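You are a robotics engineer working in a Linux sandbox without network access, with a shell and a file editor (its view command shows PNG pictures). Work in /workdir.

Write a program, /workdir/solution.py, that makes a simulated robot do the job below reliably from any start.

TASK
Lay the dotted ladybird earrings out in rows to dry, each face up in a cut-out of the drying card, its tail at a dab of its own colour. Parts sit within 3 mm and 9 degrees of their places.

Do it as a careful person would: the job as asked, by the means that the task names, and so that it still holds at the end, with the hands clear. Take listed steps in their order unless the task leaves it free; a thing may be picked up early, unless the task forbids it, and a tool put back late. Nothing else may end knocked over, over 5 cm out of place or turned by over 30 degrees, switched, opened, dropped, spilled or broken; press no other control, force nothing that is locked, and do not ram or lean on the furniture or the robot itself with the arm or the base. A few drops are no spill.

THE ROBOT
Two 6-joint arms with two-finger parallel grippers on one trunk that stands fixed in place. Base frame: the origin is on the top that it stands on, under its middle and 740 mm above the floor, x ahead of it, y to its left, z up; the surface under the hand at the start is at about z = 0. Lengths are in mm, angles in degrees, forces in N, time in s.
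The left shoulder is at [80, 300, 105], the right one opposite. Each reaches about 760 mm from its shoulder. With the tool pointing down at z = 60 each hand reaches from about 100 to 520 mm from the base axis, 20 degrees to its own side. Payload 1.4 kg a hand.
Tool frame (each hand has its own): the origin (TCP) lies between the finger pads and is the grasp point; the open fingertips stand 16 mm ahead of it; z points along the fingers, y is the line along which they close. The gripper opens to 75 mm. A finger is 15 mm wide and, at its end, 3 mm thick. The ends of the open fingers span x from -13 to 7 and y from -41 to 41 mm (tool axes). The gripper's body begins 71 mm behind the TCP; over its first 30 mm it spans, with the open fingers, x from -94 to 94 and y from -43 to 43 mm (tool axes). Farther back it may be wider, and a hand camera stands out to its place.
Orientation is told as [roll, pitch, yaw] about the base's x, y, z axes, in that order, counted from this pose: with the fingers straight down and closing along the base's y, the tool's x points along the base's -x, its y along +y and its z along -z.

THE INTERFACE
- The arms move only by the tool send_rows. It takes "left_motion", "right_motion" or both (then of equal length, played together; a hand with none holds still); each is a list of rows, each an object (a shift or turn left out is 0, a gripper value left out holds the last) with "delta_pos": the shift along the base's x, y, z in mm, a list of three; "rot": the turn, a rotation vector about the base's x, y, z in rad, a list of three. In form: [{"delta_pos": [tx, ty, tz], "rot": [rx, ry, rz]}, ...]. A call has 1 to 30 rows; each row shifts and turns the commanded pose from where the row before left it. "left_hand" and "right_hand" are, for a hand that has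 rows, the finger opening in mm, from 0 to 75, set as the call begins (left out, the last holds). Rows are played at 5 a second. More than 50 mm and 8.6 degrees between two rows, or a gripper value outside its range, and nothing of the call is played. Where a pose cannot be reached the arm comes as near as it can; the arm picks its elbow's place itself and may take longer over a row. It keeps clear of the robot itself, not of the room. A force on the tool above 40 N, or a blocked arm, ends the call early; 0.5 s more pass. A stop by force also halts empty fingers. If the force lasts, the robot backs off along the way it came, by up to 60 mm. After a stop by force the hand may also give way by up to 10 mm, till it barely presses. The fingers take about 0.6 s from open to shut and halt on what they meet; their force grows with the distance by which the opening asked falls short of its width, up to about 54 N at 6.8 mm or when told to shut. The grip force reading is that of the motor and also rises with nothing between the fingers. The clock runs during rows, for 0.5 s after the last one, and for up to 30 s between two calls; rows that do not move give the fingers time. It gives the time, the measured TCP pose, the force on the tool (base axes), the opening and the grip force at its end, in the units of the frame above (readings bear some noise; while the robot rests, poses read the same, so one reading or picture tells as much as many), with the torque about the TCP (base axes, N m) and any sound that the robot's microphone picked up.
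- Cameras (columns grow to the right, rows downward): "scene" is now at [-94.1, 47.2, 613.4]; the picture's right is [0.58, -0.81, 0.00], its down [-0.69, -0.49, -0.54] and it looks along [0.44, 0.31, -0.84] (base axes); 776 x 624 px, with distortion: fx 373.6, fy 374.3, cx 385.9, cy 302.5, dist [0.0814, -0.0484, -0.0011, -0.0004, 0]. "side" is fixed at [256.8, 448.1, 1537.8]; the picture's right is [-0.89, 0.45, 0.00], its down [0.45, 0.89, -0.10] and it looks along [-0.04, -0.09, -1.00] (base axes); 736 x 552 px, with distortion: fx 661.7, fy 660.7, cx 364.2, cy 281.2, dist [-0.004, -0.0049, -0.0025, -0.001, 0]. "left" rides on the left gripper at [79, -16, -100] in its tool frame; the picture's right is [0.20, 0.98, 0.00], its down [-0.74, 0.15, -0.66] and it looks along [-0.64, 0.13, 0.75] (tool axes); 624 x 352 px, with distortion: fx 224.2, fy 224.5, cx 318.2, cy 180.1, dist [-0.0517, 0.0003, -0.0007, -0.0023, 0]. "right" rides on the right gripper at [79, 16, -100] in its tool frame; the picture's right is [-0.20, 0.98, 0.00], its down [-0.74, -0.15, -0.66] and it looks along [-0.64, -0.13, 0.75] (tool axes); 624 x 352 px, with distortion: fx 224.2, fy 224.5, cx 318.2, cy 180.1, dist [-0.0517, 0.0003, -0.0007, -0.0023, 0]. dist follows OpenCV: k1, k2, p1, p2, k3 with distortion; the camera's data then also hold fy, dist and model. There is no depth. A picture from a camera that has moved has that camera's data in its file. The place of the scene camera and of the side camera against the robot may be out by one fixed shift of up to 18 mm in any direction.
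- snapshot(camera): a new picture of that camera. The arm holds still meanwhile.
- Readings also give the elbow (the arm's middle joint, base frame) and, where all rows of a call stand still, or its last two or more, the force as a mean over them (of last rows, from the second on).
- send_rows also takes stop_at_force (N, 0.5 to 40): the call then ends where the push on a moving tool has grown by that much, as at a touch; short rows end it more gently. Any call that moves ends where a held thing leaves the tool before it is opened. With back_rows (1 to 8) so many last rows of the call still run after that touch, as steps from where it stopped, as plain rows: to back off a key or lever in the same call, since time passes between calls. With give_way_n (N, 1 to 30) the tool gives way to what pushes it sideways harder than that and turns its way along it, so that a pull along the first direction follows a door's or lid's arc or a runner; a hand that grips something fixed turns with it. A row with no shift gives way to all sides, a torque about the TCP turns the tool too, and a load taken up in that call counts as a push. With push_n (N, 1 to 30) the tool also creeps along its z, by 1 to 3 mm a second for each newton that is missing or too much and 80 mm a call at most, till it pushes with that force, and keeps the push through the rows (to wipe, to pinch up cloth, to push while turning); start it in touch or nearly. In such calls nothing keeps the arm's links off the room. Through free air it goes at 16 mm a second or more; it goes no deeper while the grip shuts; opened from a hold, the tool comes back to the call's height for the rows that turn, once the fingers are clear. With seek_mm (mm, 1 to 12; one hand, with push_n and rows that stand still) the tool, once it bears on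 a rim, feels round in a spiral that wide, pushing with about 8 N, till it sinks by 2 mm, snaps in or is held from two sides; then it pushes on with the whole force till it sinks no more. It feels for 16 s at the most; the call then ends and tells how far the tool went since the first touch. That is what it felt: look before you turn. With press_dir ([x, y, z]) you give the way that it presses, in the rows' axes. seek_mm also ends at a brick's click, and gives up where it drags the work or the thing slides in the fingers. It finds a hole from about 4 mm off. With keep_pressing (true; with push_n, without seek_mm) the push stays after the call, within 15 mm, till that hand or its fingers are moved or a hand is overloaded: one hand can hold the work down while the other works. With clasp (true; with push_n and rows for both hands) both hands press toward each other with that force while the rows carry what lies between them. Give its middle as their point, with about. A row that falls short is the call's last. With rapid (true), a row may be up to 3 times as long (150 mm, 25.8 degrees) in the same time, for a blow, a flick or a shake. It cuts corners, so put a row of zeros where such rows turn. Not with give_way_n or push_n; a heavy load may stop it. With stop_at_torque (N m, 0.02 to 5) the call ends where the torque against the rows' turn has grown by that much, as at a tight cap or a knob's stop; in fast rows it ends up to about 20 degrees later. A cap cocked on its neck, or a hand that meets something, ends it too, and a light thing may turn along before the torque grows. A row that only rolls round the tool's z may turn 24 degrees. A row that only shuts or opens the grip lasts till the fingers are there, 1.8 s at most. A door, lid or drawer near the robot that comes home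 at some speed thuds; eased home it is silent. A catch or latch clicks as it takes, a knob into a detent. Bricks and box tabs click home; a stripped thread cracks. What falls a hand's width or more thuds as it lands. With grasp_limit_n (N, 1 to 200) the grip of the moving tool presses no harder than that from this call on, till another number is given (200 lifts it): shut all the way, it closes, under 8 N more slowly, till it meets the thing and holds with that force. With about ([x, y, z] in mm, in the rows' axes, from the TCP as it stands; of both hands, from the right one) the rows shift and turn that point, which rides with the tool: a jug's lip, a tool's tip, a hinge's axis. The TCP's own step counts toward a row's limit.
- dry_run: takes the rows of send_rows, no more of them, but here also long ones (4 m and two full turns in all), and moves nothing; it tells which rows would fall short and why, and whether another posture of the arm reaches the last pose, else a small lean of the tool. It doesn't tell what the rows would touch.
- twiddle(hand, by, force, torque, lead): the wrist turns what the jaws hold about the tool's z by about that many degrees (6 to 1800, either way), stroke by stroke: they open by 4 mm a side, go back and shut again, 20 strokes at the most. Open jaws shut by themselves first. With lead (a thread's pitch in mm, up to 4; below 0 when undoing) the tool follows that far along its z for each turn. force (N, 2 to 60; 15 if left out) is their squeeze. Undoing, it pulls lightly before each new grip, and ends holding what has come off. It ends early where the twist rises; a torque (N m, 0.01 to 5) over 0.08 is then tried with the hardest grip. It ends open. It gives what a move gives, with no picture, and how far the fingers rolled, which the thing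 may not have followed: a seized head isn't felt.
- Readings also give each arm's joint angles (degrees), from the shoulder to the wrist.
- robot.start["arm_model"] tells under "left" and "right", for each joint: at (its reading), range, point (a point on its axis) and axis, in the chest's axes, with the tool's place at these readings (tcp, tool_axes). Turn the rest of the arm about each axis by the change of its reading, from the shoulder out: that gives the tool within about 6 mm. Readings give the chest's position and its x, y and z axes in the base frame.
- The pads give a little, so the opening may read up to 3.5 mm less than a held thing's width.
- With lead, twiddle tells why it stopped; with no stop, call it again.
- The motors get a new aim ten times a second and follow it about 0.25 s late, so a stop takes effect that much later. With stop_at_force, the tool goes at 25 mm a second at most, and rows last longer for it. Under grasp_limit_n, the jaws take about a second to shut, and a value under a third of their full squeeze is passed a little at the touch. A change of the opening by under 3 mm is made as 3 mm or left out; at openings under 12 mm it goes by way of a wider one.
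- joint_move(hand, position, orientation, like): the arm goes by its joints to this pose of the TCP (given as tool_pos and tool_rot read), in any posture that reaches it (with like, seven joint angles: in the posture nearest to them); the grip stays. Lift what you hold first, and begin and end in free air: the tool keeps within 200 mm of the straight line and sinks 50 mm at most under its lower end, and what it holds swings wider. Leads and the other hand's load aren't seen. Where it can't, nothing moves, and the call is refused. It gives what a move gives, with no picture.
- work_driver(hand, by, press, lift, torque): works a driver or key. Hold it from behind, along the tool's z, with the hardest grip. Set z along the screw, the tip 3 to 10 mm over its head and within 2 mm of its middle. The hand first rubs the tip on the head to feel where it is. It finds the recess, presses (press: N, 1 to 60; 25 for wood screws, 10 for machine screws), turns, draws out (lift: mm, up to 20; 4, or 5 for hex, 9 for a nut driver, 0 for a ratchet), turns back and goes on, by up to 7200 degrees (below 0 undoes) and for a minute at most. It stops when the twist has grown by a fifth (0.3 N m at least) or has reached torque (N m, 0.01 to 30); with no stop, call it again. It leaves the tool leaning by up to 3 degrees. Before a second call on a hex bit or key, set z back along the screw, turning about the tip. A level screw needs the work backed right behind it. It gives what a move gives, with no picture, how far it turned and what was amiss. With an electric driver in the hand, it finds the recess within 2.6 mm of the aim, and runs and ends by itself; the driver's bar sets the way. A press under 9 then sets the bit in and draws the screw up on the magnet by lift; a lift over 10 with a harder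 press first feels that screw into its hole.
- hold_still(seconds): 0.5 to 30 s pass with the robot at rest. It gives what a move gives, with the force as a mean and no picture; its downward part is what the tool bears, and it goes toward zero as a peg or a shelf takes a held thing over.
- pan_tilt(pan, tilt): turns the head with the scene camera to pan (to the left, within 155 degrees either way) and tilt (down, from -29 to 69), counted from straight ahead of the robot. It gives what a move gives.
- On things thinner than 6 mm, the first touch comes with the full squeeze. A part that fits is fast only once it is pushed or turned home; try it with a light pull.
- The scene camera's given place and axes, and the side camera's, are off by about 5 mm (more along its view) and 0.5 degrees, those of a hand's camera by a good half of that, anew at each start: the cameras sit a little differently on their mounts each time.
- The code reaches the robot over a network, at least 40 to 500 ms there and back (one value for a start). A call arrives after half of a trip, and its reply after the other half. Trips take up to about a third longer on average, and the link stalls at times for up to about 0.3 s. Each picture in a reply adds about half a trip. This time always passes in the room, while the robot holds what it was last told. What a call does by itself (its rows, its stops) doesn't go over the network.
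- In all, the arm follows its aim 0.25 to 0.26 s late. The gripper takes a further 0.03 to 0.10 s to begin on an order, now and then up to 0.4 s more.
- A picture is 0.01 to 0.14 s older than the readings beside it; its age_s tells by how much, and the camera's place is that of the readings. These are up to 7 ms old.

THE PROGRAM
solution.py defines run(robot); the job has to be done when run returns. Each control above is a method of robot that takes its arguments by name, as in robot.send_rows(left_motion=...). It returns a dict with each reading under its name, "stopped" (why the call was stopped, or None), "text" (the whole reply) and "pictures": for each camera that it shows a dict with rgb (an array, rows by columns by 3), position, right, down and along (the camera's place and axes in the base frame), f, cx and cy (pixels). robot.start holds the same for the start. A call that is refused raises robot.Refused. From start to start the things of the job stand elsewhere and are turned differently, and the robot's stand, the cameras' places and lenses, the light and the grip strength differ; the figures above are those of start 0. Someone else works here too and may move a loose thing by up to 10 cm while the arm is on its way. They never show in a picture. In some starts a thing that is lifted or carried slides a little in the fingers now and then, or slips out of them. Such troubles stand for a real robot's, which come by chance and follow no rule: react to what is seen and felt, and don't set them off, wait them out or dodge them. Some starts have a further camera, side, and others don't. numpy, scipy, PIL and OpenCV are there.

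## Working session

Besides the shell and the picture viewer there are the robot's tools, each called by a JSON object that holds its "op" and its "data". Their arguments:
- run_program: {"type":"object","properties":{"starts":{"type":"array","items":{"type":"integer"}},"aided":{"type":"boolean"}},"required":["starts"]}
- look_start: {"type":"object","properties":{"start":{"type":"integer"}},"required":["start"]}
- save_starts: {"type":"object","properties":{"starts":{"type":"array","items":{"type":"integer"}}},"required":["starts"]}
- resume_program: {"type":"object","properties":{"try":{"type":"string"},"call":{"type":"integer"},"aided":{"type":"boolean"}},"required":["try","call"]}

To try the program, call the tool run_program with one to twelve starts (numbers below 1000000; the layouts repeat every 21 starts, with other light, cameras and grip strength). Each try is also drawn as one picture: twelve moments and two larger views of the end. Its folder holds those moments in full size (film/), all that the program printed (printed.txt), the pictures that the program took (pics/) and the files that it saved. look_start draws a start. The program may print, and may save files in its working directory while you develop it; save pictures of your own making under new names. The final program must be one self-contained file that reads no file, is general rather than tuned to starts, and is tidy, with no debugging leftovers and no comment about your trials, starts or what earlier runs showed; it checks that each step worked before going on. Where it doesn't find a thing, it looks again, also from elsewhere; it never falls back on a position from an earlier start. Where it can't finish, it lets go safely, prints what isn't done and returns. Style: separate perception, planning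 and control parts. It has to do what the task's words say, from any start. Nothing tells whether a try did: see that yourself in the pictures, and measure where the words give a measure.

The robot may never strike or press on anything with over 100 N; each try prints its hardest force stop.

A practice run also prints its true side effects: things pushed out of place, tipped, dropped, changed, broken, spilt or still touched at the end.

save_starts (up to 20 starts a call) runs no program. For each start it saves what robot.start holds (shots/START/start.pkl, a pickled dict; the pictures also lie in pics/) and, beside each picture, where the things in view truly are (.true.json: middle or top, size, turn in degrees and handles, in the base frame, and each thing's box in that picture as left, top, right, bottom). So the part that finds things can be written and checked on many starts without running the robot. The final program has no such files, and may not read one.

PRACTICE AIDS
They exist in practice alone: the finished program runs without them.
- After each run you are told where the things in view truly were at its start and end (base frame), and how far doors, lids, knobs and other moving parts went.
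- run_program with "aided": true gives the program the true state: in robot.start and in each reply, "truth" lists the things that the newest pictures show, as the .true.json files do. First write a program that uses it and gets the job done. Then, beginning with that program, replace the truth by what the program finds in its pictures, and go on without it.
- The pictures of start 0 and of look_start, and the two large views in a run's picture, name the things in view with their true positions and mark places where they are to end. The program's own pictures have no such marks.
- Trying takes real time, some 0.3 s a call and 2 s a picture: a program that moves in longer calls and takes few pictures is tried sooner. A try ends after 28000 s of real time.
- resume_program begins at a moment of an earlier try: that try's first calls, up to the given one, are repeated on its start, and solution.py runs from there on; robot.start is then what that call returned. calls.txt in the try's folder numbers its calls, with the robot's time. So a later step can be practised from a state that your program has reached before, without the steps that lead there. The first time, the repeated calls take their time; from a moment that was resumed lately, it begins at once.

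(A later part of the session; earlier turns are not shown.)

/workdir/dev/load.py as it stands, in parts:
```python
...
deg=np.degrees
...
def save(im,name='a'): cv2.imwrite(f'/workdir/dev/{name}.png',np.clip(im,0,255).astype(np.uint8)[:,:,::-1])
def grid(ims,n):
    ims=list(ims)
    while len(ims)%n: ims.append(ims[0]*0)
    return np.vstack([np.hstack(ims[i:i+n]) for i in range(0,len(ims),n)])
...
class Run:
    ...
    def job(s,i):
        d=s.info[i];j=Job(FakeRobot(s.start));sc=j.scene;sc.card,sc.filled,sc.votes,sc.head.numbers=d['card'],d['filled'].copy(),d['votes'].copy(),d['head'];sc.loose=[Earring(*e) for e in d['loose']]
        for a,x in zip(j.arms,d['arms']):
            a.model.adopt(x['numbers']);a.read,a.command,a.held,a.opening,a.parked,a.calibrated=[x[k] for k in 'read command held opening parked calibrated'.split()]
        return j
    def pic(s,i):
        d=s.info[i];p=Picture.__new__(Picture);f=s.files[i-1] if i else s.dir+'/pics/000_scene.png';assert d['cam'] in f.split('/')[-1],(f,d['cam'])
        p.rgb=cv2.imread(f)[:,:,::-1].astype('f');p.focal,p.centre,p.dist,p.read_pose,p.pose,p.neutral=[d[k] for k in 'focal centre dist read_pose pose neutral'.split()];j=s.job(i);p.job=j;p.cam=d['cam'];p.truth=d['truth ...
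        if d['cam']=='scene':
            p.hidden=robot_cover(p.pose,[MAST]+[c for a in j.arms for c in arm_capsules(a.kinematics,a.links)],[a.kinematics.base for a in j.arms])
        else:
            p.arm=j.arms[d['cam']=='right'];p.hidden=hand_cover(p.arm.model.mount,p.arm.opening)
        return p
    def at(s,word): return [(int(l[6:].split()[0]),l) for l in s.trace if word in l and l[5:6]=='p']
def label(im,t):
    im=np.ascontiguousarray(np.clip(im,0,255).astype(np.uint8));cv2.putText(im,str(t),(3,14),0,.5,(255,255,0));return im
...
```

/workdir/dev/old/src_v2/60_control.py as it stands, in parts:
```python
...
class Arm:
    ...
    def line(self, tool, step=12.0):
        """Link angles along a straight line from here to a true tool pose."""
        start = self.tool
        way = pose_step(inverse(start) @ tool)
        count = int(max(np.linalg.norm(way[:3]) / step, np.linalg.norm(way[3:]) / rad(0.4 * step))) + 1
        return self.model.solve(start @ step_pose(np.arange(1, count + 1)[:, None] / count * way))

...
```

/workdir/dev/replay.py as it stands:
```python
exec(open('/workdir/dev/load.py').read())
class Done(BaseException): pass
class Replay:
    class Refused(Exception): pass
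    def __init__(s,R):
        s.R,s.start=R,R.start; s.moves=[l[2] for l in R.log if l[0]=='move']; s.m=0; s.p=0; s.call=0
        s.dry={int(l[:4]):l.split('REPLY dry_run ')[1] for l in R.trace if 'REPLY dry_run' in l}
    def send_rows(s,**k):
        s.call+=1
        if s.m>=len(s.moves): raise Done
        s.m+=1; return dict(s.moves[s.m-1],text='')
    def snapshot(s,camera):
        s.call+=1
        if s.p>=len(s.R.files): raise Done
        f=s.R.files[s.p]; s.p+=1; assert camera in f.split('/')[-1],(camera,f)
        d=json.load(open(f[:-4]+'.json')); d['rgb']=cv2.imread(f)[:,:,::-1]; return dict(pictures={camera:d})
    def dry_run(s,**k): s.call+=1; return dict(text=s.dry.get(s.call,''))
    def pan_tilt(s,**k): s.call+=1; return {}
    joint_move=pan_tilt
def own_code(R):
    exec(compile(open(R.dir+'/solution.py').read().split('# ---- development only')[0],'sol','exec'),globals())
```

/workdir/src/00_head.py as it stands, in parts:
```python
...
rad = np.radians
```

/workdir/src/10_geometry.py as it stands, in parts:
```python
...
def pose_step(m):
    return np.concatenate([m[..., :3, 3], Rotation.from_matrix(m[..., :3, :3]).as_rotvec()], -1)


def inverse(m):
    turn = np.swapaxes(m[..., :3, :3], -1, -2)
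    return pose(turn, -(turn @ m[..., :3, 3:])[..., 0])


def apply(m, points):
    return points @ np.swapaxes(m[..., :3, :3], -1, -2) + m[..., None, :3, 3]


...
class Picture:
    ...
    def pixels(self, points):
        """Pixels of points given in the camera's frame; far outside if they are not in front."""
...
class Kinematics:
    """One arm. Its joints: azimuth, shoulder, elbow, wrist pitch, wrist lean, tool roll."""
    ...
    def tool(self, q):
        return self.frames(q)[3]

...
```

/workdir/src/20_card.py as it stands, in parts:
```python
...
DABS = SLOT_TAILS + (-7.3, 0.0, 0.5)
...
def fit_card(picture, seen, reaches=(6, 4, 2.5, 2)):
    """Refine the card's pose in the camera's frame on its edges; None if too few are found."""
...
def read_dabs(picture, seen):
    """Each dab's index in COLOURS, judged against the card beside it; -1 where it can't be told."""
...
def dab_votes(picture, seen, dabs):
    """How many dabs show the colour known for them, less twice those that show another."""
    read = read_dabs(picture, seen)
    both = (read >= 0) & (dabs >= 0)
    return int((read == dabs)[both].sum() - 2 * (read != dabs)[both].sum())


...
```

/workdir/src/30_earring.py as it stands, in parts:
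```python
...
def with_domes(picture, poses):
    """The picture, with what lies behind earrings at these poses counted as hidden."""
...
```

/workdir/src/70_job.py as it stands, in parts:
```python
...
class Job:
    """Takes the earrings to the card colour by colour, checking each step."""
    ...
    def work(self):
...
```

```bash
cd /workdir; cat > dev/k8.py <<'E'
exec(open('/workdir/dev/load.py').read())
n=sys.argv[1]; H=pickle.load(open(f'/tmp/lag_{n}.pkl','rb')); R=Run(n); kin=Kinematics(R.start,'left')
NOM=rad(np.array([[-.55,-1.1,-1.0,-.8,-.72,-.6],[.5,.9,.8,.55,.72,.55]]))
for call,hand,rate,ways,over,lag,links,held,f1,f2 in H:
    if rate!=0.25 or hand!='left' or call>int(sys.argv[3]) or call<int(sys.argv[2]): continue
    lead=np.where(ways>0,lag[1],np.where(ways<0,lag[0],lag.mean(0))); nom=np.where(ways>0,NOM[1],np.where(ways<0,NOM[0],NOM.mean(0)))
    bias=(lead-over)-nom
    a,b=kin.tool(links+bias),kin.tool(links)
    print('%4d %-8s %-12s'%(call,f1,f2),(a-b)[:3,3].round(1),deg(pose_step(a@inverse(b))[3:]).round(1),'\t',deg(bias),ways.astype(int),'r %.0f'%np.hypot(*(b[:2,3]-kin.base[:2])))
E
python3 dev/k8.py 023_start34 60 300
```

```text
  61 reach    go           [-0.9  0.5  0.3] [-0.1 -0.1  0.1] 	 [-0.03 -0.37  0.25 -0.02 -0.   -0.09] [-1  1  1 -1  1 -1] r 178
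  64 reach    go           [-0.5  0.9 -1.8] [0.4 0.3 0.2] 	 [ 0.08  0.36  0.22 -0.12 -0.   -0.17] [-1 -1  1 -1 -1  1] r 176
  67 slide    come_down    [-0.7  0.8  0.8] [-0.   0.   0.2] 	 [ 0.04 -0.32  0.11  0.21  0.04 -0.12] [ 0  1  1 -1  0 -1] r 178
  69 slide    touch_down   [ 0.4 -0.3 -3.9] [-0.2 -0.2  0.2] 	 [ 0.07  0.29  0.65 -1.18 -0.01 -0.15] [-1  1  1 -1  1  1] r 176
  73 slide    pick         [-0.1  0.6 -1. ] [-0.  0.  0.] 	 [ 0.09 -0.05  0.29 -0.24  0.    0.04] [ 0 -1 -1  1  0  0] r 176
  76 reach    go           [-0.1 -1.3  1.2] [-0.4 -0.1  0.2] 	 [ 0.03 -0.15 -0.11  0.33  0.38 -0.17] [ 1  1 -1 -1 -1  1] r 267
  79 slide    seat         [-1.5  1.3  0.3] [-0.1  0.   0.1] 	 [ 0.42 -0.09  0.06  0.1   0.09  0.3 ] [-1  1  1 -1  1 -1] r 268
  84 slide    let_go       [0.8 0.7 0.4] [ 0.  -0.1  0. ] 	 [ 0.07  0.07 -0.22  0.02  0.03  0.04] [ 0 -1 -1  1  0  0] r 266
  87 reach    go           [-0.2  0.2  0.4] [-0.2 -0.4  0.1] 	 [-0.03 -0.56  0.51 -0.44 -0.09 -0.16] [-1 -1  1  1  1 -1] r 284
  90 reach    go           [0.6 0.7 0.8] [-0.1 -0.1  0.2] 	 [ 0.17 -0.17  0.01  0.05 -0.01  0.  ] [-1  1  1 -1  0  1] r 282
  93 slide    come_down    [-0.9  1.9  0. ] [-0.1 -0.  -0.2] 	 [ 0.11 -0.45  0.6  -0.21  0.    0.27] [ 0  1  1 -1  0  1] r 285
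  94 slide    touch_down   [-0.8  1.1 -4. ] [-0.2 -0.   0.1] 	 [ 0.11 -0.03  1.02 -1.11  0.11  0.  ] [ 0  1  1 -1 -1  1] r 284
  98 slide    pick         [-0.9  1.1  2.4] [-0.4 -0.3  0. ] 	 [ 0.06 -0.89  0.51 -0.12  0.05  0.02] [ 0 -1 -1  1  0  0] r 286
 101 reach    go           [0.1 1.1 1.2] [-0.1  0.3  0.2] 	 [ 0.4  -0.12 -0.18  0.43  0.27  0.17] [-1 -1  1 -1  0  1] r 211
 103 slide    put_down     [0.3 1.2 2.2] [ 0.1  0.  -0. ] 	 [ 0.19 -0.29 -0.23  0.64 -0.04  0.23] [ 1  1  1 -1  1  0] r 211
 104 slide    touch_down   [-0.7 -0.1 -3.7] [-0.   0.2 -0. ] 	 [-0.05  0.36  0.56 -0.87  0.15 -0.02] [ 1  1  1 -1 -1  1] r 211
 107 slide    let_go       [-0.3  1.5  0.2] [-0.1  0.1  0.2] 	 [ 0.28 -0.35  0.27  0.03  0.13  0.1 ] [ 0 -1 -1  1  0  0] r 213
 109 reach    go           [0.4 1.8 1.3] [-0.  -0.2  0.2] 	 [ 0.26 -0.49  0.15  0.17 -0.16  0.05] [ 1  1 -1  1  1 -1] r 212
 113 reach    go           [-2.   1.1  0.4] [ 0.4  0.4 -0.6] 	 [-0.17  0.06 -0.15  0.62 -0.17  0.37] [ 1 -1  1 -1  0 -1] r 214
 116 slide    come_down    [0.5 0.7 1.9] [-0.1 -0.4  0.6] 	 [ 0.1  -0.75  0.11  0.19 -0.12 -0.47] [-1  1  1 -1 -1  1] r 212
 117 slide    touch_down   [ 1.8  0.4 -3.1] [-0.  -0.4  0.4] 	 [ 0.21  0.23  0.54 -1.12 -0.16 -0.21] [-1  1  1 -1 -1 -1] r 211
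 121 slide    pick         [-1.3  0.8  1.6] [ 0.2  0.3 -0. ] 	 [ 0.02 -0.08 -0.3   0.75  0.04  0.07] [ 0 -1 -1  1  0  0] r 213
 125 reach    go           [1.  0.2 0.8] [-0.5 -0.3 -0.1] 	 [ 0.18  0.14 -0.42  0.3   0.52  0.34] [ 1  1 -1  1 -1  1] r 287
 128 slide    seat         [-0.1  1.3  1.8] [-0.1 -0.1  0. ] 	 [ 0.26 -0.01 -0.43  0.44  0.1   0.24] [ 1  1  1 -1  1  1] r 286
 133 slide    let_go       [1.  0.8 2.2] [ 0.1 -0.2 -0. ] 	 [ 0.06 -0.03 -0.54  0.37  0.06  0.07] [ 0 -1 -1  1  0  0] r 287
 136 reach    go           [-0.3  0.7  0.9] [ 0.2 -0.1  0.1] 	 [-0.01 -0.25  0.11  0.1  -0.21 -0.18] [-1  1 -1  1 -1 -1] r 369
 139 reach    go           [-0.6  0.8  3.4] [-0.1 -0.4  0. ] 	 [ 0.04 -0.79  0.23  0.16 -0.06 -0.  ] [-1 -1  1 -1  1 -1] r 367
 142 slide    come_down    [-0.3  1.2  2.1] [-0.1 -0.1  0.1] 	 [ 0.16 -0.54  0.27  0.14  0.02  0.02] [-1  1  1 -1  0 -1] r 368
 143 slide    touch_down   [ 0.7  0.9 -3.2] [ 0.9 -0.4 -0.3] 	 [-0.14  0.37 -0.22  0.04 -0.93  0.12] [ 1  1  1 -1  0 -1] r 367
 147 slide    pick         [1.  0.1 5. ] [-0.1  0.1  0.1] 	 [ 0.13 -0.27 -0.82  1.15  0.09  0.06] [ 0 -1 -1  1  0  0] r 367
 151 reach    go           [1.6 0.1 4.4] [ 0.1 -0.1  0. ] 	 [ 0.32 -0.37 -0.68  1.03 -0.18  0.3 ] [-1  1  1 -1 -1  1] r 226
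 153 slide    put_down     [ 2.2 -0.1  4.2] [-0.2 -0.2  0. ] 	 [ 0.46 -0.74 -0.37  0.67 -0.23  0.43] [ 1  1  1 -1 -1  0] r 226
 154 slide    touch_down   [-0.7  0.5 -2.7] [-0.4  1.2  0.5] 	 [ 0.58 -0.08  0.07 -0.31  1.22  0.36] [ 1  1  1 -1 -1  1] r 229
 157 slide    let_go       [ 0.7 -0.3  2.2] [-0.2  0.1  0.1] 	 [ 0.24 -0.35 -0.34  0.39  0.09  0.21] [ 1 -1 -1  1  0  1] r 229
 159 reach    go           [0.2 0.2 1.1] [0.6 0.6 0.1] 	 [ 0.27  0.62 -0.85  1.    0.3   0.16] [ 1 -1 -1  1  1  1] r 230
 162 reach    go           [0.5 1.3 3.6] [-0.  -0.1  0.1] 	 [ 0.24 -0.41 -0.37  0.71 -0.08  0.14] [ 1  1 -1  1  1 -1] r 230
 165 slide    come_down    [0.1 0.6 2.5] [-0.2 -0.1  0.5] 	 [ 0.29 -0.54  0.    0.31  0.16 -0.19] [-1  1  1 -1 -1  1] r 228
 166 slide    touch_down   [ 0.6 -0.1 -2.5] [-0.2 -0.3  0. ] 	 [ 0.02 -0.01  0.48 -0.83 -0.09 -0.02] [ 1  1  1 -1  1 -1] r 227
 170 slide    pick         [0.3 0.8 3.3] [-0.   0.1  0.2] 	 [ 0.22 -0.27 -0.42  0.73  0.04 -0.  ] [ 0 -1 -1  1  0  0] r 227
 173 reach    go           [1.6 0.3 2.6] [-0.6  0.3  0.1] 	 [ 0.4   0.54 -0.96  0.83  0.42  0.46] [ 1 -1  1 -1 -1  1] r 146
 176 slide    seat         [1.  1.1 3.8] [-0.  -0.4  0.1] 	 [ 0.31 -0.58 -0.56  0.75 -0.01  0.22] [ 1  1  1 -1  1  1] r 145
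 187 slide    let_go       [-0.1  0.9  3.2] [-0.1  0.2  0.3] 	 [ 0.35 -0.05 -0.64  0.88  0.04  0.1 ] [ 0 -1 -1  1  0  0] r 147
 190 reach    go           [ 0.8 -1.3  1.8] [0.  0.6 0. ] 	 [-0.01  0.74 -1.56  1.36  0.26 -0.01] [ 1  1 -1  1 -1  1] r 371
 193 reach    go           [1.6 0.7 4.7] [-0.1 -0.2  0.2] 	 [ 0.17 -0.25 -0.76  0.75 -0.02 -0.05] [ 1  1  1 -1  1 -1] r 368
 196 slide    come_down    [ 1.  -0.6  2.6] [-0.2 -0.1  0.1] 	 [ 0.01 -0.16 -0.4   0.38  0.11 -0.13] [-1  1  1 -1 -1 -1] r 368
 198 slide    touch_down   [ 0.2  1.  -2.2] [-0.   0.2  0.1] 	 [ 0.19  0.32  0.09 -0.25  0.08  0.03] [-1  1  1 -1 -1 -1] r 369
 202 slide    pick         [0.3 0.6 4.6] [-0.2 -0.4  0.2] 	 [ 0.13 -0.63 -0.22  0.44  0.02 -0.09] [ 0 -1 -1  1  0  0] r 370
 205 reach    go           [-0.1  1.5  2.2] [0.3 0.6 0.2] 	 [ 0.4   0.31 -0.74  1.21  0.12  0.24] [-1 -1  1  1  1  1] r 210
 207 slide    put_down     [-0.   0.6  3.8] [-0.   0.1 -0.1] 	 [ 0.19 -0.38 -0.64  1.23  0.1   0.35] [ 1  1  1 -1  1  0] r 210
 208 slide    touch_down   [ 0.6  0.5 -2.6] [ 0.   0.1 -0.2] 	 [ 0.23  0.58  0.18 -0.42  0.07  0.46] [-1  1  1 -1  1  1] r 210
 211 slide    let_go       [-0.6  0.8  2.4] [0.3 0.6 0.2] 	 [ 0.13  0.29 -0.78  1.16  0.04 -0.07] [ 0 -1 -1  1  0  0] r 211
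 213 reach    go           [0.4 0.9 4.7] [-0.1 -0.1  0.2] 	 [ 0.23 -0.43 -0.73  1.08 -0.01  0.01] [-1  1 -1  1 -1  1] r 212
 217 reach    go           [-0.2  0.9  2.3] [0.2 0.2 0.1] 	 [ 0.16 -0.24 -0.42  0.87 -0.11  0.02] [ 1 -1  1  1  1 -1] r 217
 220 slide    come_down    [1.1 0.1 4.6] [-0.1 -0.5  0. ] 	 [ 0.07 -0.88 -0.55  0.99 -0.09  0.03] [ 0  1  1 -1 -1 -1] r 215
 221 slide    touch_down   [ 1.6  0.7 -2.5] [ 0.  -0.7  0.4] 	 [ 0.2  -0.2   0.68 -1.25 -0.22 -0.21] [-1  1  1 -1 -1  1] r 215
 225 slide    pick         [1.  0.2 3.1] [0.  0.2 0.2] 	 [ 0.17 -0.03 -0.7   0.88  0.05 -0.05] [ 0 -1 -1  1  0  0] r 215
 228 reach    go           [-0.7 -0.1  4.5] [-0.4  0.1 -0.1] 	 [ 0.15 -0.46 -0.52  1.08  0.23  0.41] [ 1  1 -1  1 -1  1] r 156
 231 slide    seat         [1.4 1.1 4.4] [ 0.3 -0.2  0.2] 	 [ 0.14 -0.37 -0.82  0.99 -0.2  -0.11] [ 0  1  1 -1  1  1] r 153
 236 slide    let_go       [-0.1  0.7  4.7] [-0.1  0.4  0.1] 	 [ 0.21 -0.03 -0.89  1.29 -0.03  0.07] [ 0 -1 -1  1  0  0] r 155
 239 reach    go           [-0.  -0.1  5.1] [-0.4  0.  -0.1] 	 [ 0.06 -0.01 -1.14  1.5   0.14  0.17] [ 1  1 -1 -1 -1  1] r 314
 243 reach    go           [ 1.7 -1.3  4.1] [ 0.2 -0.   0.1] 	 [-0.33 -0.77 -0.09  0.6   0.03 -0.45] [ 1 -1  1 -1  1 -1] r 314
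 246 slide    come_down    [-0.5 -0.3  4. ] [-0.2 -0.2  0.2] 	 [ 0.22 -0.3  -0.59  1.13  0.23  0.01] [-1  1  1 -1 -1 -1] r 315
 247 slide    touch_down   [-0.1 -0.5 -2. ] [-0.3  0.1 -0.2] 	 [-0.01  0.36  0.05 -0.12 -0.07  0.21] [ 0  1  1 -1  1  1] r 315
 251 slide    pick         [-0.4  0.4  3.7] [ 0.2 -0.   0. ] 	 [ 0.1  -0.32 -0.5   0.65  0.02  0.09] [ 0 -1 -1  1  0  0] r 315
 255 reach    go           [0.8 0.  3.3] [-0.1  0.3 -0.1] 	 [ 0.19  0.12 -0.83  0.95  0.16  0.29] [-1 -1  1  1 -1  1] r 160
 258 slide    seat         [1.2 0.2 4.7] [-0.3 -0.3 -0.4] 	 [ 0.09 -0.63 -0.67  0.94  0.02  0.52] [-1  1  1 -1  0 -1] r 160
 265 slide    let_go       [-0.2  0.4  4.1] [0.  0.3 0.1] 	 [ 0.17 -0.13 -0.74  1.11  0.07  0.06] [ 0 -1 -1  1  0  0] r 162
 269 reach    go           [-0.8 -1.9  3.9] [-0.1  0.1 -0.2] 	 [-0.17 -0.39 -0.25  0.77  0.01  0.07] [ 1  1 -1  1  1  1] r 356
 272 reach    go           [0.4 0.1 3. ] [-0.  -0.  -0.2] 	 [ 0.04 -0.12 -0.62  0.82  0.18  0.24] [-1 -1  1 -1  1  1] r 340
 275 slide    come_down    [ 1.6 -0.7  5.2] [ 0.1 -0.3 -0.2] 	 [-0.19 -0.58 -0.6   0.84  0.08 -0.02] [ 1  1  1 -1  1  1] r 339
 277 slide    touch_down   [ 0.2  0.8 -0.7] [ 0.2  0.1 -0.2] 	 [ 0.03  0.21 -0.12  0.02 -0.1   0.32] [-1  1  1 -1 -1 -1] r 340
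 281 slide    pick         [-0.3 -0.7  5. ] [-0.1  0.1 -0.3] 	 [-0.03 -0.42 -0.84  1.45  0.15  0.21] [ 0 -1 -1  1  0  0] r 340
 284 reach    go           [-1.1 -0.4  3. ] [0.3 0.7 0. ] 	 [-0.27  0.29 -0.8   0.99  0.07 -0.39] [-1 -1  1  1  1  1] r 154
 286 slide    put_down     [ 0.8 -0.7  6.2] [-0.4 -0.5 -0.2] 	 [-0.   -1.06 -0.93  1.53  0.1   0.33] [-1  1  1 -1  0 -1] r 154
 287 slide    touch_down   [-0.5  2.6 -1.6] [ 0.4 -0.1 -0.1] 	 [ 0.4  -0.01  0.3   0.2  -0.42  0.57] [-1  1  1 -1  0  1] r 158
 290 slide    let_go       [-0.5 -0.8  3.6] [-0.   0.2 -0.3] 	 [-0.24  0.02 -0.79  0.97  0.12  0.08] [ 0 -1 -1  1  0  0] r 160
 292 reach    go           [-0.2  0.4  5.5] [-0.1  0.2 -0.1] 	 [ 0.15 -0.48 -0.96  1.42  0.2   0.28] [-1  1 -1 -1 -1 -1] r 161
 295 reach    go           [1.1 0.8 4.8] [ 0.2 -0.2 -0.2] 	 [ 0.15 -0.31 -0.85  1.26 -0.25  0.35] [ 1  1  1 -1  1 -1] r 159
 298 slide    come_down    [ 1.2 -1.1  5.3] [0.  0.1 0. ] 	 [ 0.28 -0.13 -1.21  1.43  0.08  0.27] [ 0  1  1 -1 -1  0] r 158
 300 slide    touch_down   [-0.2  0.1 -1.9] [ 0.5  0.6 -0.2] 	 [ 0.18  0.93 -0.16 -0.06  0.27  0.38] [ 1  1  1 -1  1  1] r 159
```

```bash
cd /workdir; cat > dev/k9.py <<'E'
exec(open('/workdir/dev/load.py').read())
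NOM=rad(np.array([[-.55,-1.1,-1.0,-.8,-.72,-.6],[.5,.9,.8,.55,.72,.55]]))
ims=[]
for n in sys.argv[1:]:
    H=pickle.load(open(f'/tmp/lag_{n}.pkl','rb')); R=Run(n); im=np.full((200,1500,3),255,np.uint8); X=lambda c:int(c*1.6)
    for v in range(-6,10,2): cv2.line(im,(0,120-12*v),(1500,120-12*v),(220,220,220) if v else (0,0,0))
    for l in open(R.dir+'/calls.txt'):
        if 'joint_move' in l: c=int(l.split()[0]); cv2.line(im,(X(c),0),(X(c),200),(0,200,0))
    for call,hand,rate,ways,over,lag,links,held,f1,f2 in H:
        if rate!=0.25: continue
        kin=Kinematics(R.start,hand)
        lead=np.where(ways>0,lag[1],np.where(ways<0,lag[0],lag.mean(0))); nom=np.where(ways>0,NOM[1],np.where(ways<0,NOM[0],NOM.mean(0)))
        d=(kin.tool(links+(lead-over)-nom)-kin.tool(links))[:3,3]
        col=(255,0,0) if f2 in('touch_down','scrape') else (0,0,255) if f2 in ('pick','let_go') else (0,0,0)
        cv2.circle(im,(X(call),int(120-12*d[2])),2,col,-1 if hand=='left' else 1)
    cv2.putText(im,n,(3,14),0,.5,(0,0,0)); ims.append(im)
save(np.vstack(ims))
E
python3 dev/k9.py 023_start34 023_start30 023_start26 022_start9 022_start17 023_start38
```

```text
(no output)
```

View /workdir/dev/a.png

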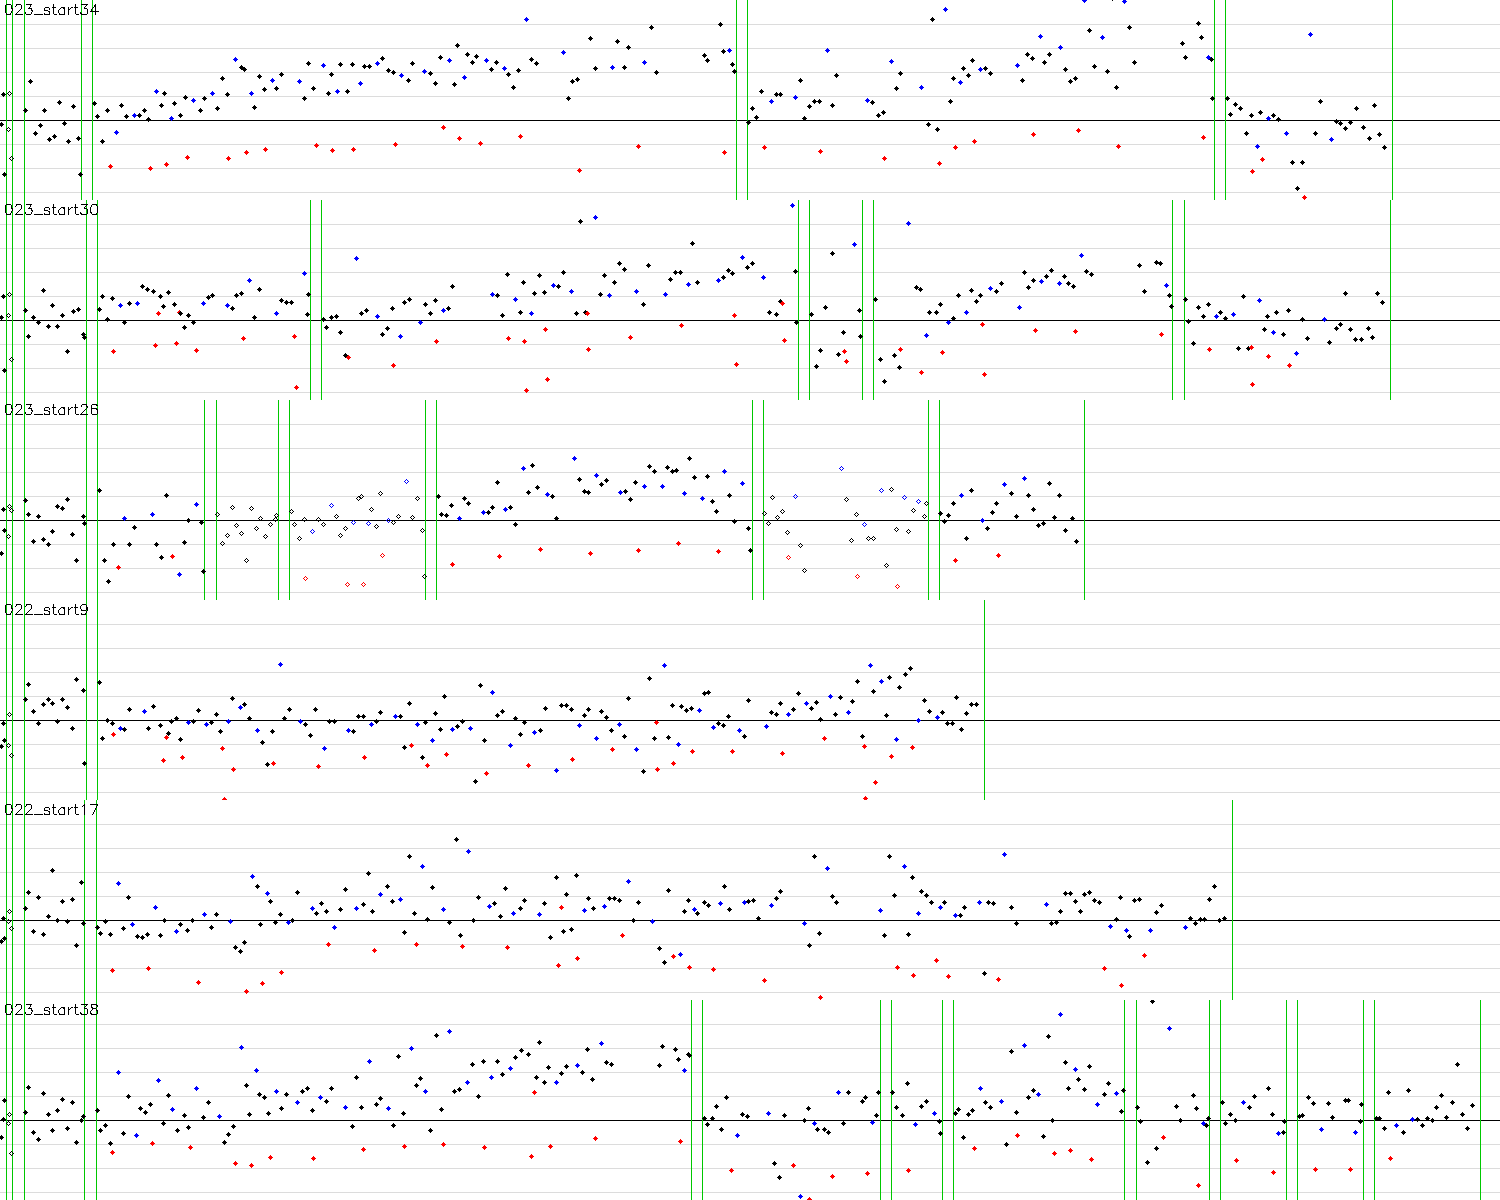

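```bash
cd /workdir; cat > dev/k10.py <<'E'
exec(open('/workdir/dev/replay.py').read())
R=Run(sys.argv[1]); own_code(R); rb=Replay(R); job=Job(rb); H=[]
_s=rb.send_rows
def s(**k):
    r=_s(**k); H.append((rb.call,k)); return r
rb.send_rows=s
def jm(**k): rb.call+=1; H.append((rb.call,k))
rb.joint_move=jm
try: job.work()
except (Done,AssertionError): pass
pickle.dump(H,open(f'/tmp/rows_{sys.argv[1]}.pkl','wb'))
E
export OMP_NUM_THREADS=1 OPENBLAS_NUM_THREADS=1; echo 023_start34 022_start9 023_start38 022_start17 | xargs -n1 -P2 python3 dev/k10.py
cat > dev/k11.py <<'E'
import pickle,sys,numpy as np
np.set_printoptions(suppress=True,linewidth=200,precision=2,sign=' ',floatmode='fixed')
for n in sys.argv[1:]:
    H=pickle.load(open(f'/tmp/rows_{n}.pkl','rb')); print(n); e=np.zeros((3,3)); r=np.zeros((2,3)); nx=0
    for c,k in H:
        if k.get('hand')=='left': e*=0; r*=0
        if 'left_motion' in k:
            d=np.array([x['delta_pos'] for x in k['left_motion']]); w=np.array([x['rot'] for x in k['left_motion']])
            e[0]+=(d-d.round(1)).sum(0); e[1]+=(d-d.round(2)).sum(0); e[2]+=(d-d.round(0)).sum(0)
            r[0]+=(w-w.round(3)).sum(0);r[1]+=(w-w.round(4)).sum(0)
        if c>=nx: print(c,*e,*np.degrees(r)); nx+=50
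E
python3 dev/k11.py 023_start34 022_start9 023_start38 022_start17
```

```text
023_start34
1 [ 0.05  0.11 -0.06] [-0.02  0.01  0.01] [ 0.85 -1.39 -0.06] [-0.02 -0.17  0.02] [ 0.00  0.00  0.01]
50 [-0.44  0.07 -0.25] [-0.03  0.05  0.02] [ 4.86 -2.83 12.85] [ 0.06  0.04 -0.02] [-0.05  0.05 -0.03]
101 [-0.35  0.76  0.52] [-0.04  0.07  0.04] [ 1.15 -1.54 -6.08] [-0.42  0.15 -0.69] [-0.03  0.02 -0.01]
150 [ 0.38  0.48  2.47] [-0.04  0.05  0.01] [-0.52 -0.32 -5.23] [-0.42 -0.15 -0.46] [-0.04 -0.06  0.01]
201 [ 0.96  0.07  2.97] [-0.13  0.12  0.02] [ -4.54  -2.83 -10.83] [-0.17  0.00 -0.32] [-0.02 -0.07  0.01]
250 [ 0.11  0.11  3.12] [-0.07  0.08  0.03] [ -8.49   4.41 -29.98] [-0.23 -0.03  0.12] [-0.01 -0.13  0.02]
300 [ 0.29 -0.38  3.99] [-0.13  0.04 -0.00] [ -9.11   0.82 -28.51] [-0.08 -0.04 -0.16] [-0.02 -0.14  0.04]
351 [-0.36 -0.41  4.51] [-0.09  0.00  0.05] [-16.86  -0.31 -42.39] [-0.48 -0.09  0.10] [-0.07 -0.15  0.08]
400 [-0.79  0.74  5.08] [-0.04  0.02  0.09] [-23.29  -5.46 -46.02] [-0.66  0.33  0.53] [-0.10 -0.17  0.10]
450 [-0.72  0.76  5.85] [-0.03  0.03  0.09] [-19.72  -2.94 -44.35] [-0.79  0.40  0.15] [-0.12 -0.19  0.07]
500 [ 0.53 -0.80  1.46] [ 0.04 -0.04  0.01] [-1.07 -2.50  1.96] [-0.25  0.69 -0.36] [-0.01 -0.02  0.00]
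552 [-0.51 -0.34  1.84] [ 0.08 -0.01  0.03] [ -8.11 -11.34  -8.56] [-0.35  0.46 -0.64] [-0.03  0.04 -0.03]
600 [-1.32 -0.79  2.93] [ 0.07  0.06  0.04] [ -6.22 -10.49 -30.27] [-0.43  0.35 -0.88] [-0.04  0.03 -0.07]
650 [-1.07 -0.79  4.68] [ 0.10  0.01  0.06] [-11.27  -9.49 -29.12] [-0.84  0.93 -1.48] [-0.05  0.03 -0.03]
700 [-0.98 -0.49  5.38] [ 0.00 -0.01  0.07] [-13.98 -10.69 -37.22] [-0.95  0.75 -2.55] [-0.10 -0.01 -0.03]
751 [-0.78 -0.88  6.18] [-0.04 -0.03  0.05] [-13.28  -9.08 -38.22] [-0.96  0.87 -2.44] [-0.12 -0.01 -0.05]
801 [-0.22  0.40 -0.60] [ 0.03 -0.03 -0.04] [ 8.78  1.00  3.20] [ 0.47  0.56 -0.59] [-0.01 -0.00 -0.00]
851 [-0.47 -0.10  0.32] [ 0.00 -0.02 -0.03] [ 1.23  8.80  1.22] [ 0.68  0.65 -0.12] [ 0.03 -0.05 -0.03]
022_start9
1 [ 0.05  0.08 -0.06] [ 0.00 -0.00 -0.01] [ 0.25 -0.72  0.34] [-0.17 -0.17  0.12] [ 0.00 -0.00 -0.00]
51 [-0.09  0.32  1.46] [-0.02  0.01 -0.00] [ 8.91 -3.08 -0.64] [ 0.03  0.25  0.40] [-0.01  0.02 -0.02]
100 [-0.20 -0.93 -0.33] [ 0.00 -0.03 -0.04] [-6.40 -3.93 -5.43] [ 0.20  0.18  0.04] [-0.00 -0.01 -0.02]
150 [-0.12 -0.68 -0.25] [ 0.04 -0.05  0.01] [ -6.22  -3.88 -13.05] [ 0.39  0.55  0.37] [-0.02 -0.01 -0.03]
200 [ 0.18 -0.38 -0.75] [ 0.08 -0.04  0.04] [ -2.22  -2.18 -18.15] [ 0.29  0.16  0.27] [-0.03 -0.03 -0.04]
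250 [ 0.48  0.12 -0.66] [ 0.13 -0.02  0.01] [ -3.12  -3.08 -19.06] [ 0.19 -0.13  0.48] [-0.04 -0.03 -0.07]
300 [ 0.18  0.54 -0.95] [ 0.13 -0.07 -0.03] [ -6.42  -5.36 -17.45] [ 0.26 -0.07  0.90] [-0.05 -0.02 -0.12]
351 [ 0.19  0.16 -0.51] [ 0.16 -0.09 -0.02] [-11.81  -6.34  -4.11] [ 0.10 -0.24  0.02] [-0.07 -0.04 -0.12]
401 [-0.01 -0.55 -0.02] [ 0.21 -0.08  0.05] [-12.31  -0.35 -10.42] [ 0.33 -0.26 -0.30] [-0.06 -0.06 -0.14]
452 [-0.34 -0.62  0.30] [ 0.14 -0.06  0.04] [-13.94   3.58 -12.10] [ 0.42 -0.24 -0.57] [-0.08 -0.08 -0.16]
501 [ 0.33 -0.71  0.70] [ 0.14 -0.08  0.06] [-16.57   5.79 -16.00] [ 0.53 -0.55 -0.63] [-0.08 -0.11 -0.17]
550 [ 0.48 -0.45  1.22] [ 0.15 -0.12  0.06] [-20.82  -3.15 -22.78] [ 0.84 -0.65 -0.60] [-0.08 -0.09 -0.17]
601 [ 0.70 -0.14  0.81] [ 0.20 -0.09  0.06] [-20.00   1.96 -18.69] [ 0.91 -0.04 -0.34] [-0.08 -0.09 -0.21]
023_start38
1 [ 0.15 -0.09  0.04] [-0.01 -0.00  0.01] [-0.05 -1.09  1.04] [-0.15 -0.17  0.02] [-0.01 -0.00 -0.00]
51 [ 0.07 -0.22 -0.18] [ 0.02  0.02  0.05] [ 5.97  2.18  7.22] [-0.32  0.18  0.35] [-0.02 -0.02  0.03]
102 [ 0.13 -0.19  0.60] [ 0.04 -0.04 -0.03] [ -3.77   3.21 -10.50] [-0.13 -0.20 -0.25] [ 0.00 -0.07  0.03]
150 [ 0.24  0.07  0.19] [ 0.17 -0.02 -0.02] [ -1.06  12.07 -11.81] [-0.21 -0.24 -0.26] [ 0.02 -0.07  0.02]
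200 [-0.22 -0.22  1.48] [ 0.14 -0.04  0.05] [-10.12  14.98 -13.92] [ 0.28 -0.28 -0.39] [-0.02 -0.14  0.01]
252 [-0.03 -0.09  1.67] [ 0.16 -0.07  0.00] [-14.83  24.11 -25.03] [-0.25 -0.19  1.00] [-0.02 -0.23  0.06]
302 [-0.55 -0.21  3.33] [ 0.19 -0.02  0.04] [-22.65  23.79 -47.57] [-0.12  0.31  1.39] [ 0.02 -0.33  0.09]
351 [-0.83  1.75  3.87] [ 0.25 -0.05  0.06] [-16.83  22.75 -65.33] [-0.44  0.53  0.76] [-0.00 -0.38  0.08]
400 [-1.86  1.11  3.95] [ 0.23 -0.02  0.06] [-19.96  24.01 -68.95] [ 0.01  0.73  0.94] [-0.01 -0.43  0.08]
451 [-0.44  0.32  0.11] [-0.01  0.00  0.01] [ 4.46  0.32 -3.69] [-0.41  0.17 -0.02] [ 0.03 -0.02  0.01]
500 [ 0.33 -0.67 -0.45] [ 0.05 -0.00  0.08] [ 4.03  0.93  3.75] [-0.43 -0.51  0.01] [ 0.06 -0.00  0.03]
550 [ 0.00 -0.00  0.00] [-0.00 -0.00  0.00] [-0.00 -0.00  0.00] [-0.00 -0.00 -0.00] [ 0.00 -0.00  0.00]
602 [-0.04  0.26  0.04] [-0.02  0.01  0.02] [ 0.66 -0.04  2.74] [ 0.17  0.18 -0.09] [ 0.01  0.03  0.00]
652 [-0.04  0.12  2.00] [ 0.01 -0.01  0.05] [-11.14   3.52   4.40] [ 0.45  0.46 -0.09] [ 0.05 -0.08 -0.05]
701 [-0.37 -0.41  1.37] [ 0.04  0.04  0.02] [-19.77  -2.61   3.27] [ 0.26  0.07  0.00] [ 0.11 -0.19 -0.09]
750 [ 0.58  0.39  0.44] [-0.04 -0.03 -0.02] [  9.38   0.49 -11.26] [-0.36  0.31 -0.22] [-0.07  0.02 -0.05]
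801 [ 0.12 -0.50 -0.72] [ 0.05  0.07 -0.08] [ 0.72 -5.10  3.88] [-0.21  0.66  0.20] [ 0.00 -0.05  0.02]
850 [-0.39 -1.08 -0.61] [-0.05 -0.01  0.05] [ 1.61 -9.88 -7.11] [-0.13  0.32 -0.27] [-0.05  0.04 -0.03]
901 [-0.77  0.28  0.41] [ 0.04 -0.07  0.01] [-6.17 -1.12  3.61] [ 0.34 -0.12  0.10] [-0.02 -0.02 -0.05]
022_start17
1 [ 0.25 -0.09 -0.26] [ 0.00  0.01 -0.01] [-0.15 -1.09  0.44] [-0.15 -0.07  0.02] [-0.00  0.01  0.00]
51 [ 0.22  0.54  0.50] [-0.01  0.11  0.01] [ 3.72 -3.56 20.20] [-0.15  0.46  0.16] [ 0.02 -0.01  0.01]
100 [ 0.03 -0.21 -0.51] [ 0.00  0.04  0.02] [ 6.23 -1.21 -1.71] [-0.28  0.36  0.09] [-0.00 -0.00 -0.01]
150 [-0.19 -0.47 -0.35] [ 0.04  0.03  0.07] [ 5.51 -1.77  3.45] [-0.27  0.41  0.48] [-0.02 -0.00  0.04]
201 [-0.13 -0.75  0.28] [ 0.07 -0.01  0.11] [ 6.47 -1.45  0.98] [-0.56  0.31  0.47] [-0.06 -0.02  0.03]
250 [ 0.43  0.41  1.45] [ 0.05 -0.10  0.08] [ 1.53 -2.09  4.35] [-0.43  0.40  0.49] [-0.05 -0.01 -0.03]
301 [ 0.37  0.35  1.25] [ 0.05 -0.10  0.03] [ -6.13  -2.15 -20.05] [-0.25  0.29  0.46] [-0.04 -0.03 -0.05]
350 [ 0.62  0.60  0.48] [ 0.02 -0.14 -0.02] [ -7.58   0.20 -17.92] [-0.41  0.36  0.82] [-0.04 -0.05  0.00]
401 [ 1.21  1.15  0.65] [ 0.05 -0.13 -0.01] [-10.89   2.15 -19.55] [-0.21  0.03  0.91] [-0.03 -0.04  0.03]
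450 [ 1.88  2.01  0.98] [ 0.04 -0.14 -0.04] [ -7.72   4.31 -20.02] [-0.24 -0.26  0.98] [-0.04 -0.08  0.01]
500 [ 2.02  2.18  0.67] [ 0.04 -0.16  0.01] [ -5.28   6.38 -19.23] [ 0.02 -0.40  1.02] [-0.05 -0.10 -0.01]
550 [ 2.07  2.12  0.63] [ 0.02 -0.12 -0.02] [ -8.23  13.02 -19.37] [-0.00 -0.31  0.77] [-0.04 -0.11  0.01]
600 [ 1.52  1.91  1.14] [-0.03 -0.07 -0.12] [-17.18   4.31 -31.16] [-0.10 -0.28  0.89] [-0.00 -0.13  0.02]
651 [ 1.51  1.99  0.65] [ 0.02 -0.10 -0.12] [-19.19   2.79 -20.95] [-0.09 -0.13  1.01] [ 0.00 -0.13  0.04]
700 [ 1.76  2.06  0.62] [ 0.07 -0.13 -0.08] [-25.84   6.76 -17.18] [ 0.09 -0.06  1.09] [ 0.03 -0.11  0.06]
750 [ 1.55  2.16  0.35] [ 0.03 -0.15 -0.09] [-27.55   4.16 -13.95] [ 0.06 -0.22  1.28] [ 0.04 -0.12  0.04]
```

```bash
cd /workdir; python3 dev/k8.py 023_start34 670 760 | grep -v touch | cut -c1-75; python3 dev/k8.py 022_start17 700 760 | grep -v touch | cut -c1-75
```

```text
 672 slide    come_down    [-1.7 -2.4  3.5] [-0.4  0.1  0.1] 	 [-0.01 -0.5 
 678 slide    pick         [-0.1 -0.9  9.9] [ 0.5 -0.6 -0.1] 	 [-0.08 -1.15
 681 reach    go           [-1.8 -1.7  7.4] [ 0.1 -0.1  0.1] 	 [-0.44 -0.91
 684 slide    seat         [-1.1 -2.5  4.5] [-0.2 -0.7  0.2] 	 [-0.46 -1.14
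 689 slide    let_go       [-0.8 -0.8  6.8] [-0.2 -0.3  0.1] 	 [-0.09 -0.83
 692 reach    go           [-0.9 -0.9  4.1] [0.1 0.2 0.2] 	 [-0.15  0.1  -1
 695 reach    go           [-1.5 -1.3 10.2] [-0.7 -0.5 -0.2] 	 [-0.16 -1.21
 698 slide    come_down    [-2.  -0.6  2.7] [-0.   0.2 -0.2] 	 [-0.17 -0.22
 703 slide    pick         [-0.6 -1.6  9.9] [-0.5 -0.7 -0. ] 	 [-0.2  -0.99
 706 reach    go           [-1.4 -1.9  7.7] [-0.3 -0.5 -0.1] 	 [ 0.14 -1.31
 709 slide    seat         [0.2 0.7 4.8] [ 0.3 -0.9 -0.1] 	 [ 0.34 -1.27 -0
 739 slide    rise         [-1.8 -1.4  6.4] [-0.3  0.   0. ] 	 [ 0.14 -0.73
 741 reach    empty_hand   [-1.2 -2.   5.2] [-0.3  0.3 -0.1] 	 [-0.39  0.28
 749 reach    go           [-0.   0.3  8.1] [-0.3  0.1 -0.2] 	 [ 0.23 -0.78
 751 slide    put_down     [ 1.1 -1.2  6.9] [-0.3  0.   0.1] 	 [ 0.2  -0.58
 755 slide    let_go       [-1.  -0.7  5.2] [ 0.3  0.5 -0.1] 	 [-0.13  0.2 
 757 reach    park         [-0.1 -1.9  5. ] [-0.3  0.4 -0.2] 	 [-0.37  0.59
 758 glide    park         [ 7.6 -1.8  1.8] [0.5 0.6 0.1] 	 [-1.41  1.71 -1
 700 slide    put_down     [3.1 4.8 1.8] [ 0.6 -0.8  0.4] 	 [ 0.14  0.3  -0
 704 slide    let_go       [-0.1  3.1 -0.9] [-0.3  0.   0.1] 	 [ 0.48  0.95
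 706 reach    go           [ 1.   2.6 -1.4] [-0.6  0.1 -0. ] 	 [ 0.17  1.33
 709 reach    go           [-0.3  2.5  1.6] [ 0.3 -0.3  0.3] 	 [ 0.54 -0.03
 712 slide    come_down    [0.8 3.5 1.7] [ 0.4 -0.2  0.1] 	 [ 0.26  0.24 -0
 719 slide    pick         [ 1.   3.7 -0.8] [-0.5  0.1 -0.1] 	 [ 0.3   1.47
 723 reach    go           [0.5 4.  0.6] [0.2 0.7 0.8] 	 [ 1.05  1.21 -0.71
 726 slide    seat         [2.3 3.  1.2] [ 0.1 -0.2 -0.3] 	 [ 0.78  0.34 -0
 741 slide    let_go       [ 1.6  2.2 -0.6] [-0.   0.7  0.1] 	 [ 0.49  1.27
 744 reach    go           [3.6 4.1 0.1] [-0.   0.2  0.4] 	 [ 1.25 -0.17  0
 747 reach    go           [ 3.3  2.7 -0.3] [0.3 0.4 0.5] 	 [ 1.27  0.63 -0
 750 reach    go           [1.1 3.6 0.1] [0.9 0.7 0.3] 	 [ 1.09  0.81 -0.19
 753 reach    go           [0.5 2.9 0.1] [0.6 0.2 0.4] 	 [ 0.78  0.49 -0.04
 756 reach    go           [2.6 3.4 1.7] [0.3 0.2 0.1] 	 [ 0.76  0.04 -0.39
 759 reach    go           [1.8 4.3 2.8] [0.3 0.2 0.5] 	 [ 0.94 -0.18 -0.35
```

```bash
cd /workdir; cat > dev/k12.py <<'E'
exec(open('/workdir/dev/load.py').read())
ims=[]
for n,i in (('023_start38',155),('023_start38',169),('023_start38',201),('023_start38',210),('023_start38',221),('023_start38',232),('023_start29',195),('022_start8',None)):
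    R=Run(n)
    if i is None: i=R.at('has been moved')[0][0]
    p=R.pic(i); sc=p.job.scene; arm=p.arm
    held=None if arm.held is None else arm.tool@arm.held
    q=with_domes(p,[*sc.seated]+([] if held is None else [held])); seen=inverse(p.pose)@sc.card
    f=fit_card(q,seen,(8,6,4,2.5,2))
    print(n,i,held is not None,None if f is None else (f.count,round(f.share,2),dab_votes(q,f.seen,sc.dabs),read_dabs(q,f.seen),sc.dabs,pose_step(inverse(seen)@f.seen)*[1,1,1,57,57,57]))
    im=np.ascontiguousarray(p.rgb.astype(np.uint8))
    for u in p.pixels(apply(f.seen if f else seen,DABS)): cv2.circle(im,tuple(int(v) for v in u),5,(0,255,255))
    ims.append(label(im,f'{n} {i}'))
save(grid(ims,2))
E
python3 dev/k12.py
```

```text
023_start38 155 True (317, np.float64(0.96), 1, array([-1, -1, -1, -1, -1, -1, -1,  3, -1, -1, -1, -1, -1, -1, -1, -1]), array([0, 0, 1, 1, 2, 2, 3, 3, 2, 2, 3, 3, 0, 0, 1, 1]), array([ 0.01,  0.21,  0.33,  0.05,  0.5 , -0.16]))
023_start38 169 False (346, np.float64(0.93), 0, array([-1, -1, -1, -1, -1, -1, -1, -1, -1, -1, -1, -1, -1, -1, -1, -1]), array([0, 0, 1, 1, 2, 2, 3, 3, 2, 2, 3, 3, 0, 0, 1, 1]), array([ 0.05,  0.11,  0.37, -0.01,  0.47,  0.1 ]))
023_start38 201 False (289, np.float64(0.93), 1, array([-1, -1, -1, -1, -1, -1, -1, -1, -1, -1,  3, -1, -1, -1, -1, -1]), array([0, 0, 1, 1, 2, 2, 3, 3, 2, 2, 3, 3, 0, 0, 1, 1]), array([-0.09, -0.04,  0.17, -0.13,  0.47,  0.03]))
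023_start38 210 True (267, np.float64(0.91), 1, array([-1, -1, -1, -1, -1, -1, -1, -1, -1, -1,  3, -1, -1, -1, -1, -1]), array([0, 0, 1, 1, 2, 2, 3, 3, 2, 2, 3, 3, 0, 0, 1, 1]), array([-1.11,  0.01,  0.47, -0.1 ,  0.47,  0.04]))
023_start38 221 True (269, np.float64(0.9), 0, array([-1, -1, -1, -1, -1, -1, -1, -1, -1, -1, -1, -1, -1, -1, -1, -1]), array([0, 0, 1, 1, 2, 2, 3, 3, 2, 2, 3, 3, 0, 0, 1, 1]), array([-0.65,  0.49,  0.29, -0.02,  0.5 , -0.06]))
023_start38 232 True (271, np.float64(0.89), 1, array([-1, -1,  1, -1, -1, -1, -1, -1, -1, -1, -1, -1, -1, -1, -1, -1]), array([0, 0, 1, 1, 2, 2, 3, 3, 2, 2, 3, 3, 0, 0, 1, 1]), array([-1.01, -0.51,  0.38, -0.08,  0.43,  0.05]))
023_start29 195 True (211, np.float64(0.89), 1, array([-1, -1, -1, -1, -1, -1, -1,  3, -1, -1, -1, -1, -1, -1, -1, -1]), array([0, 0, 1, 1, 2, 2, 3, 3, 2, 2, 3, 3, 0, 0, 1, 1]), array([-0.18, -0.36,  0.59, -0.1 ,  0.01,  0.01]))
022_start8 221 True (213, np.float64(0.94), 1, array([-1, -1, -1, -1, -1, -1, -1,  3, -1, -1, -1, -1, -1, -1, -1, -1]), array([0, 0, 1, 1, 2, 2, 3, 3, 2, 2, 3, 3, 0, 0, 1, 1]), array([ 0.14,  0.99,  0.63,  0.02,  0.03, -0.09]))
```

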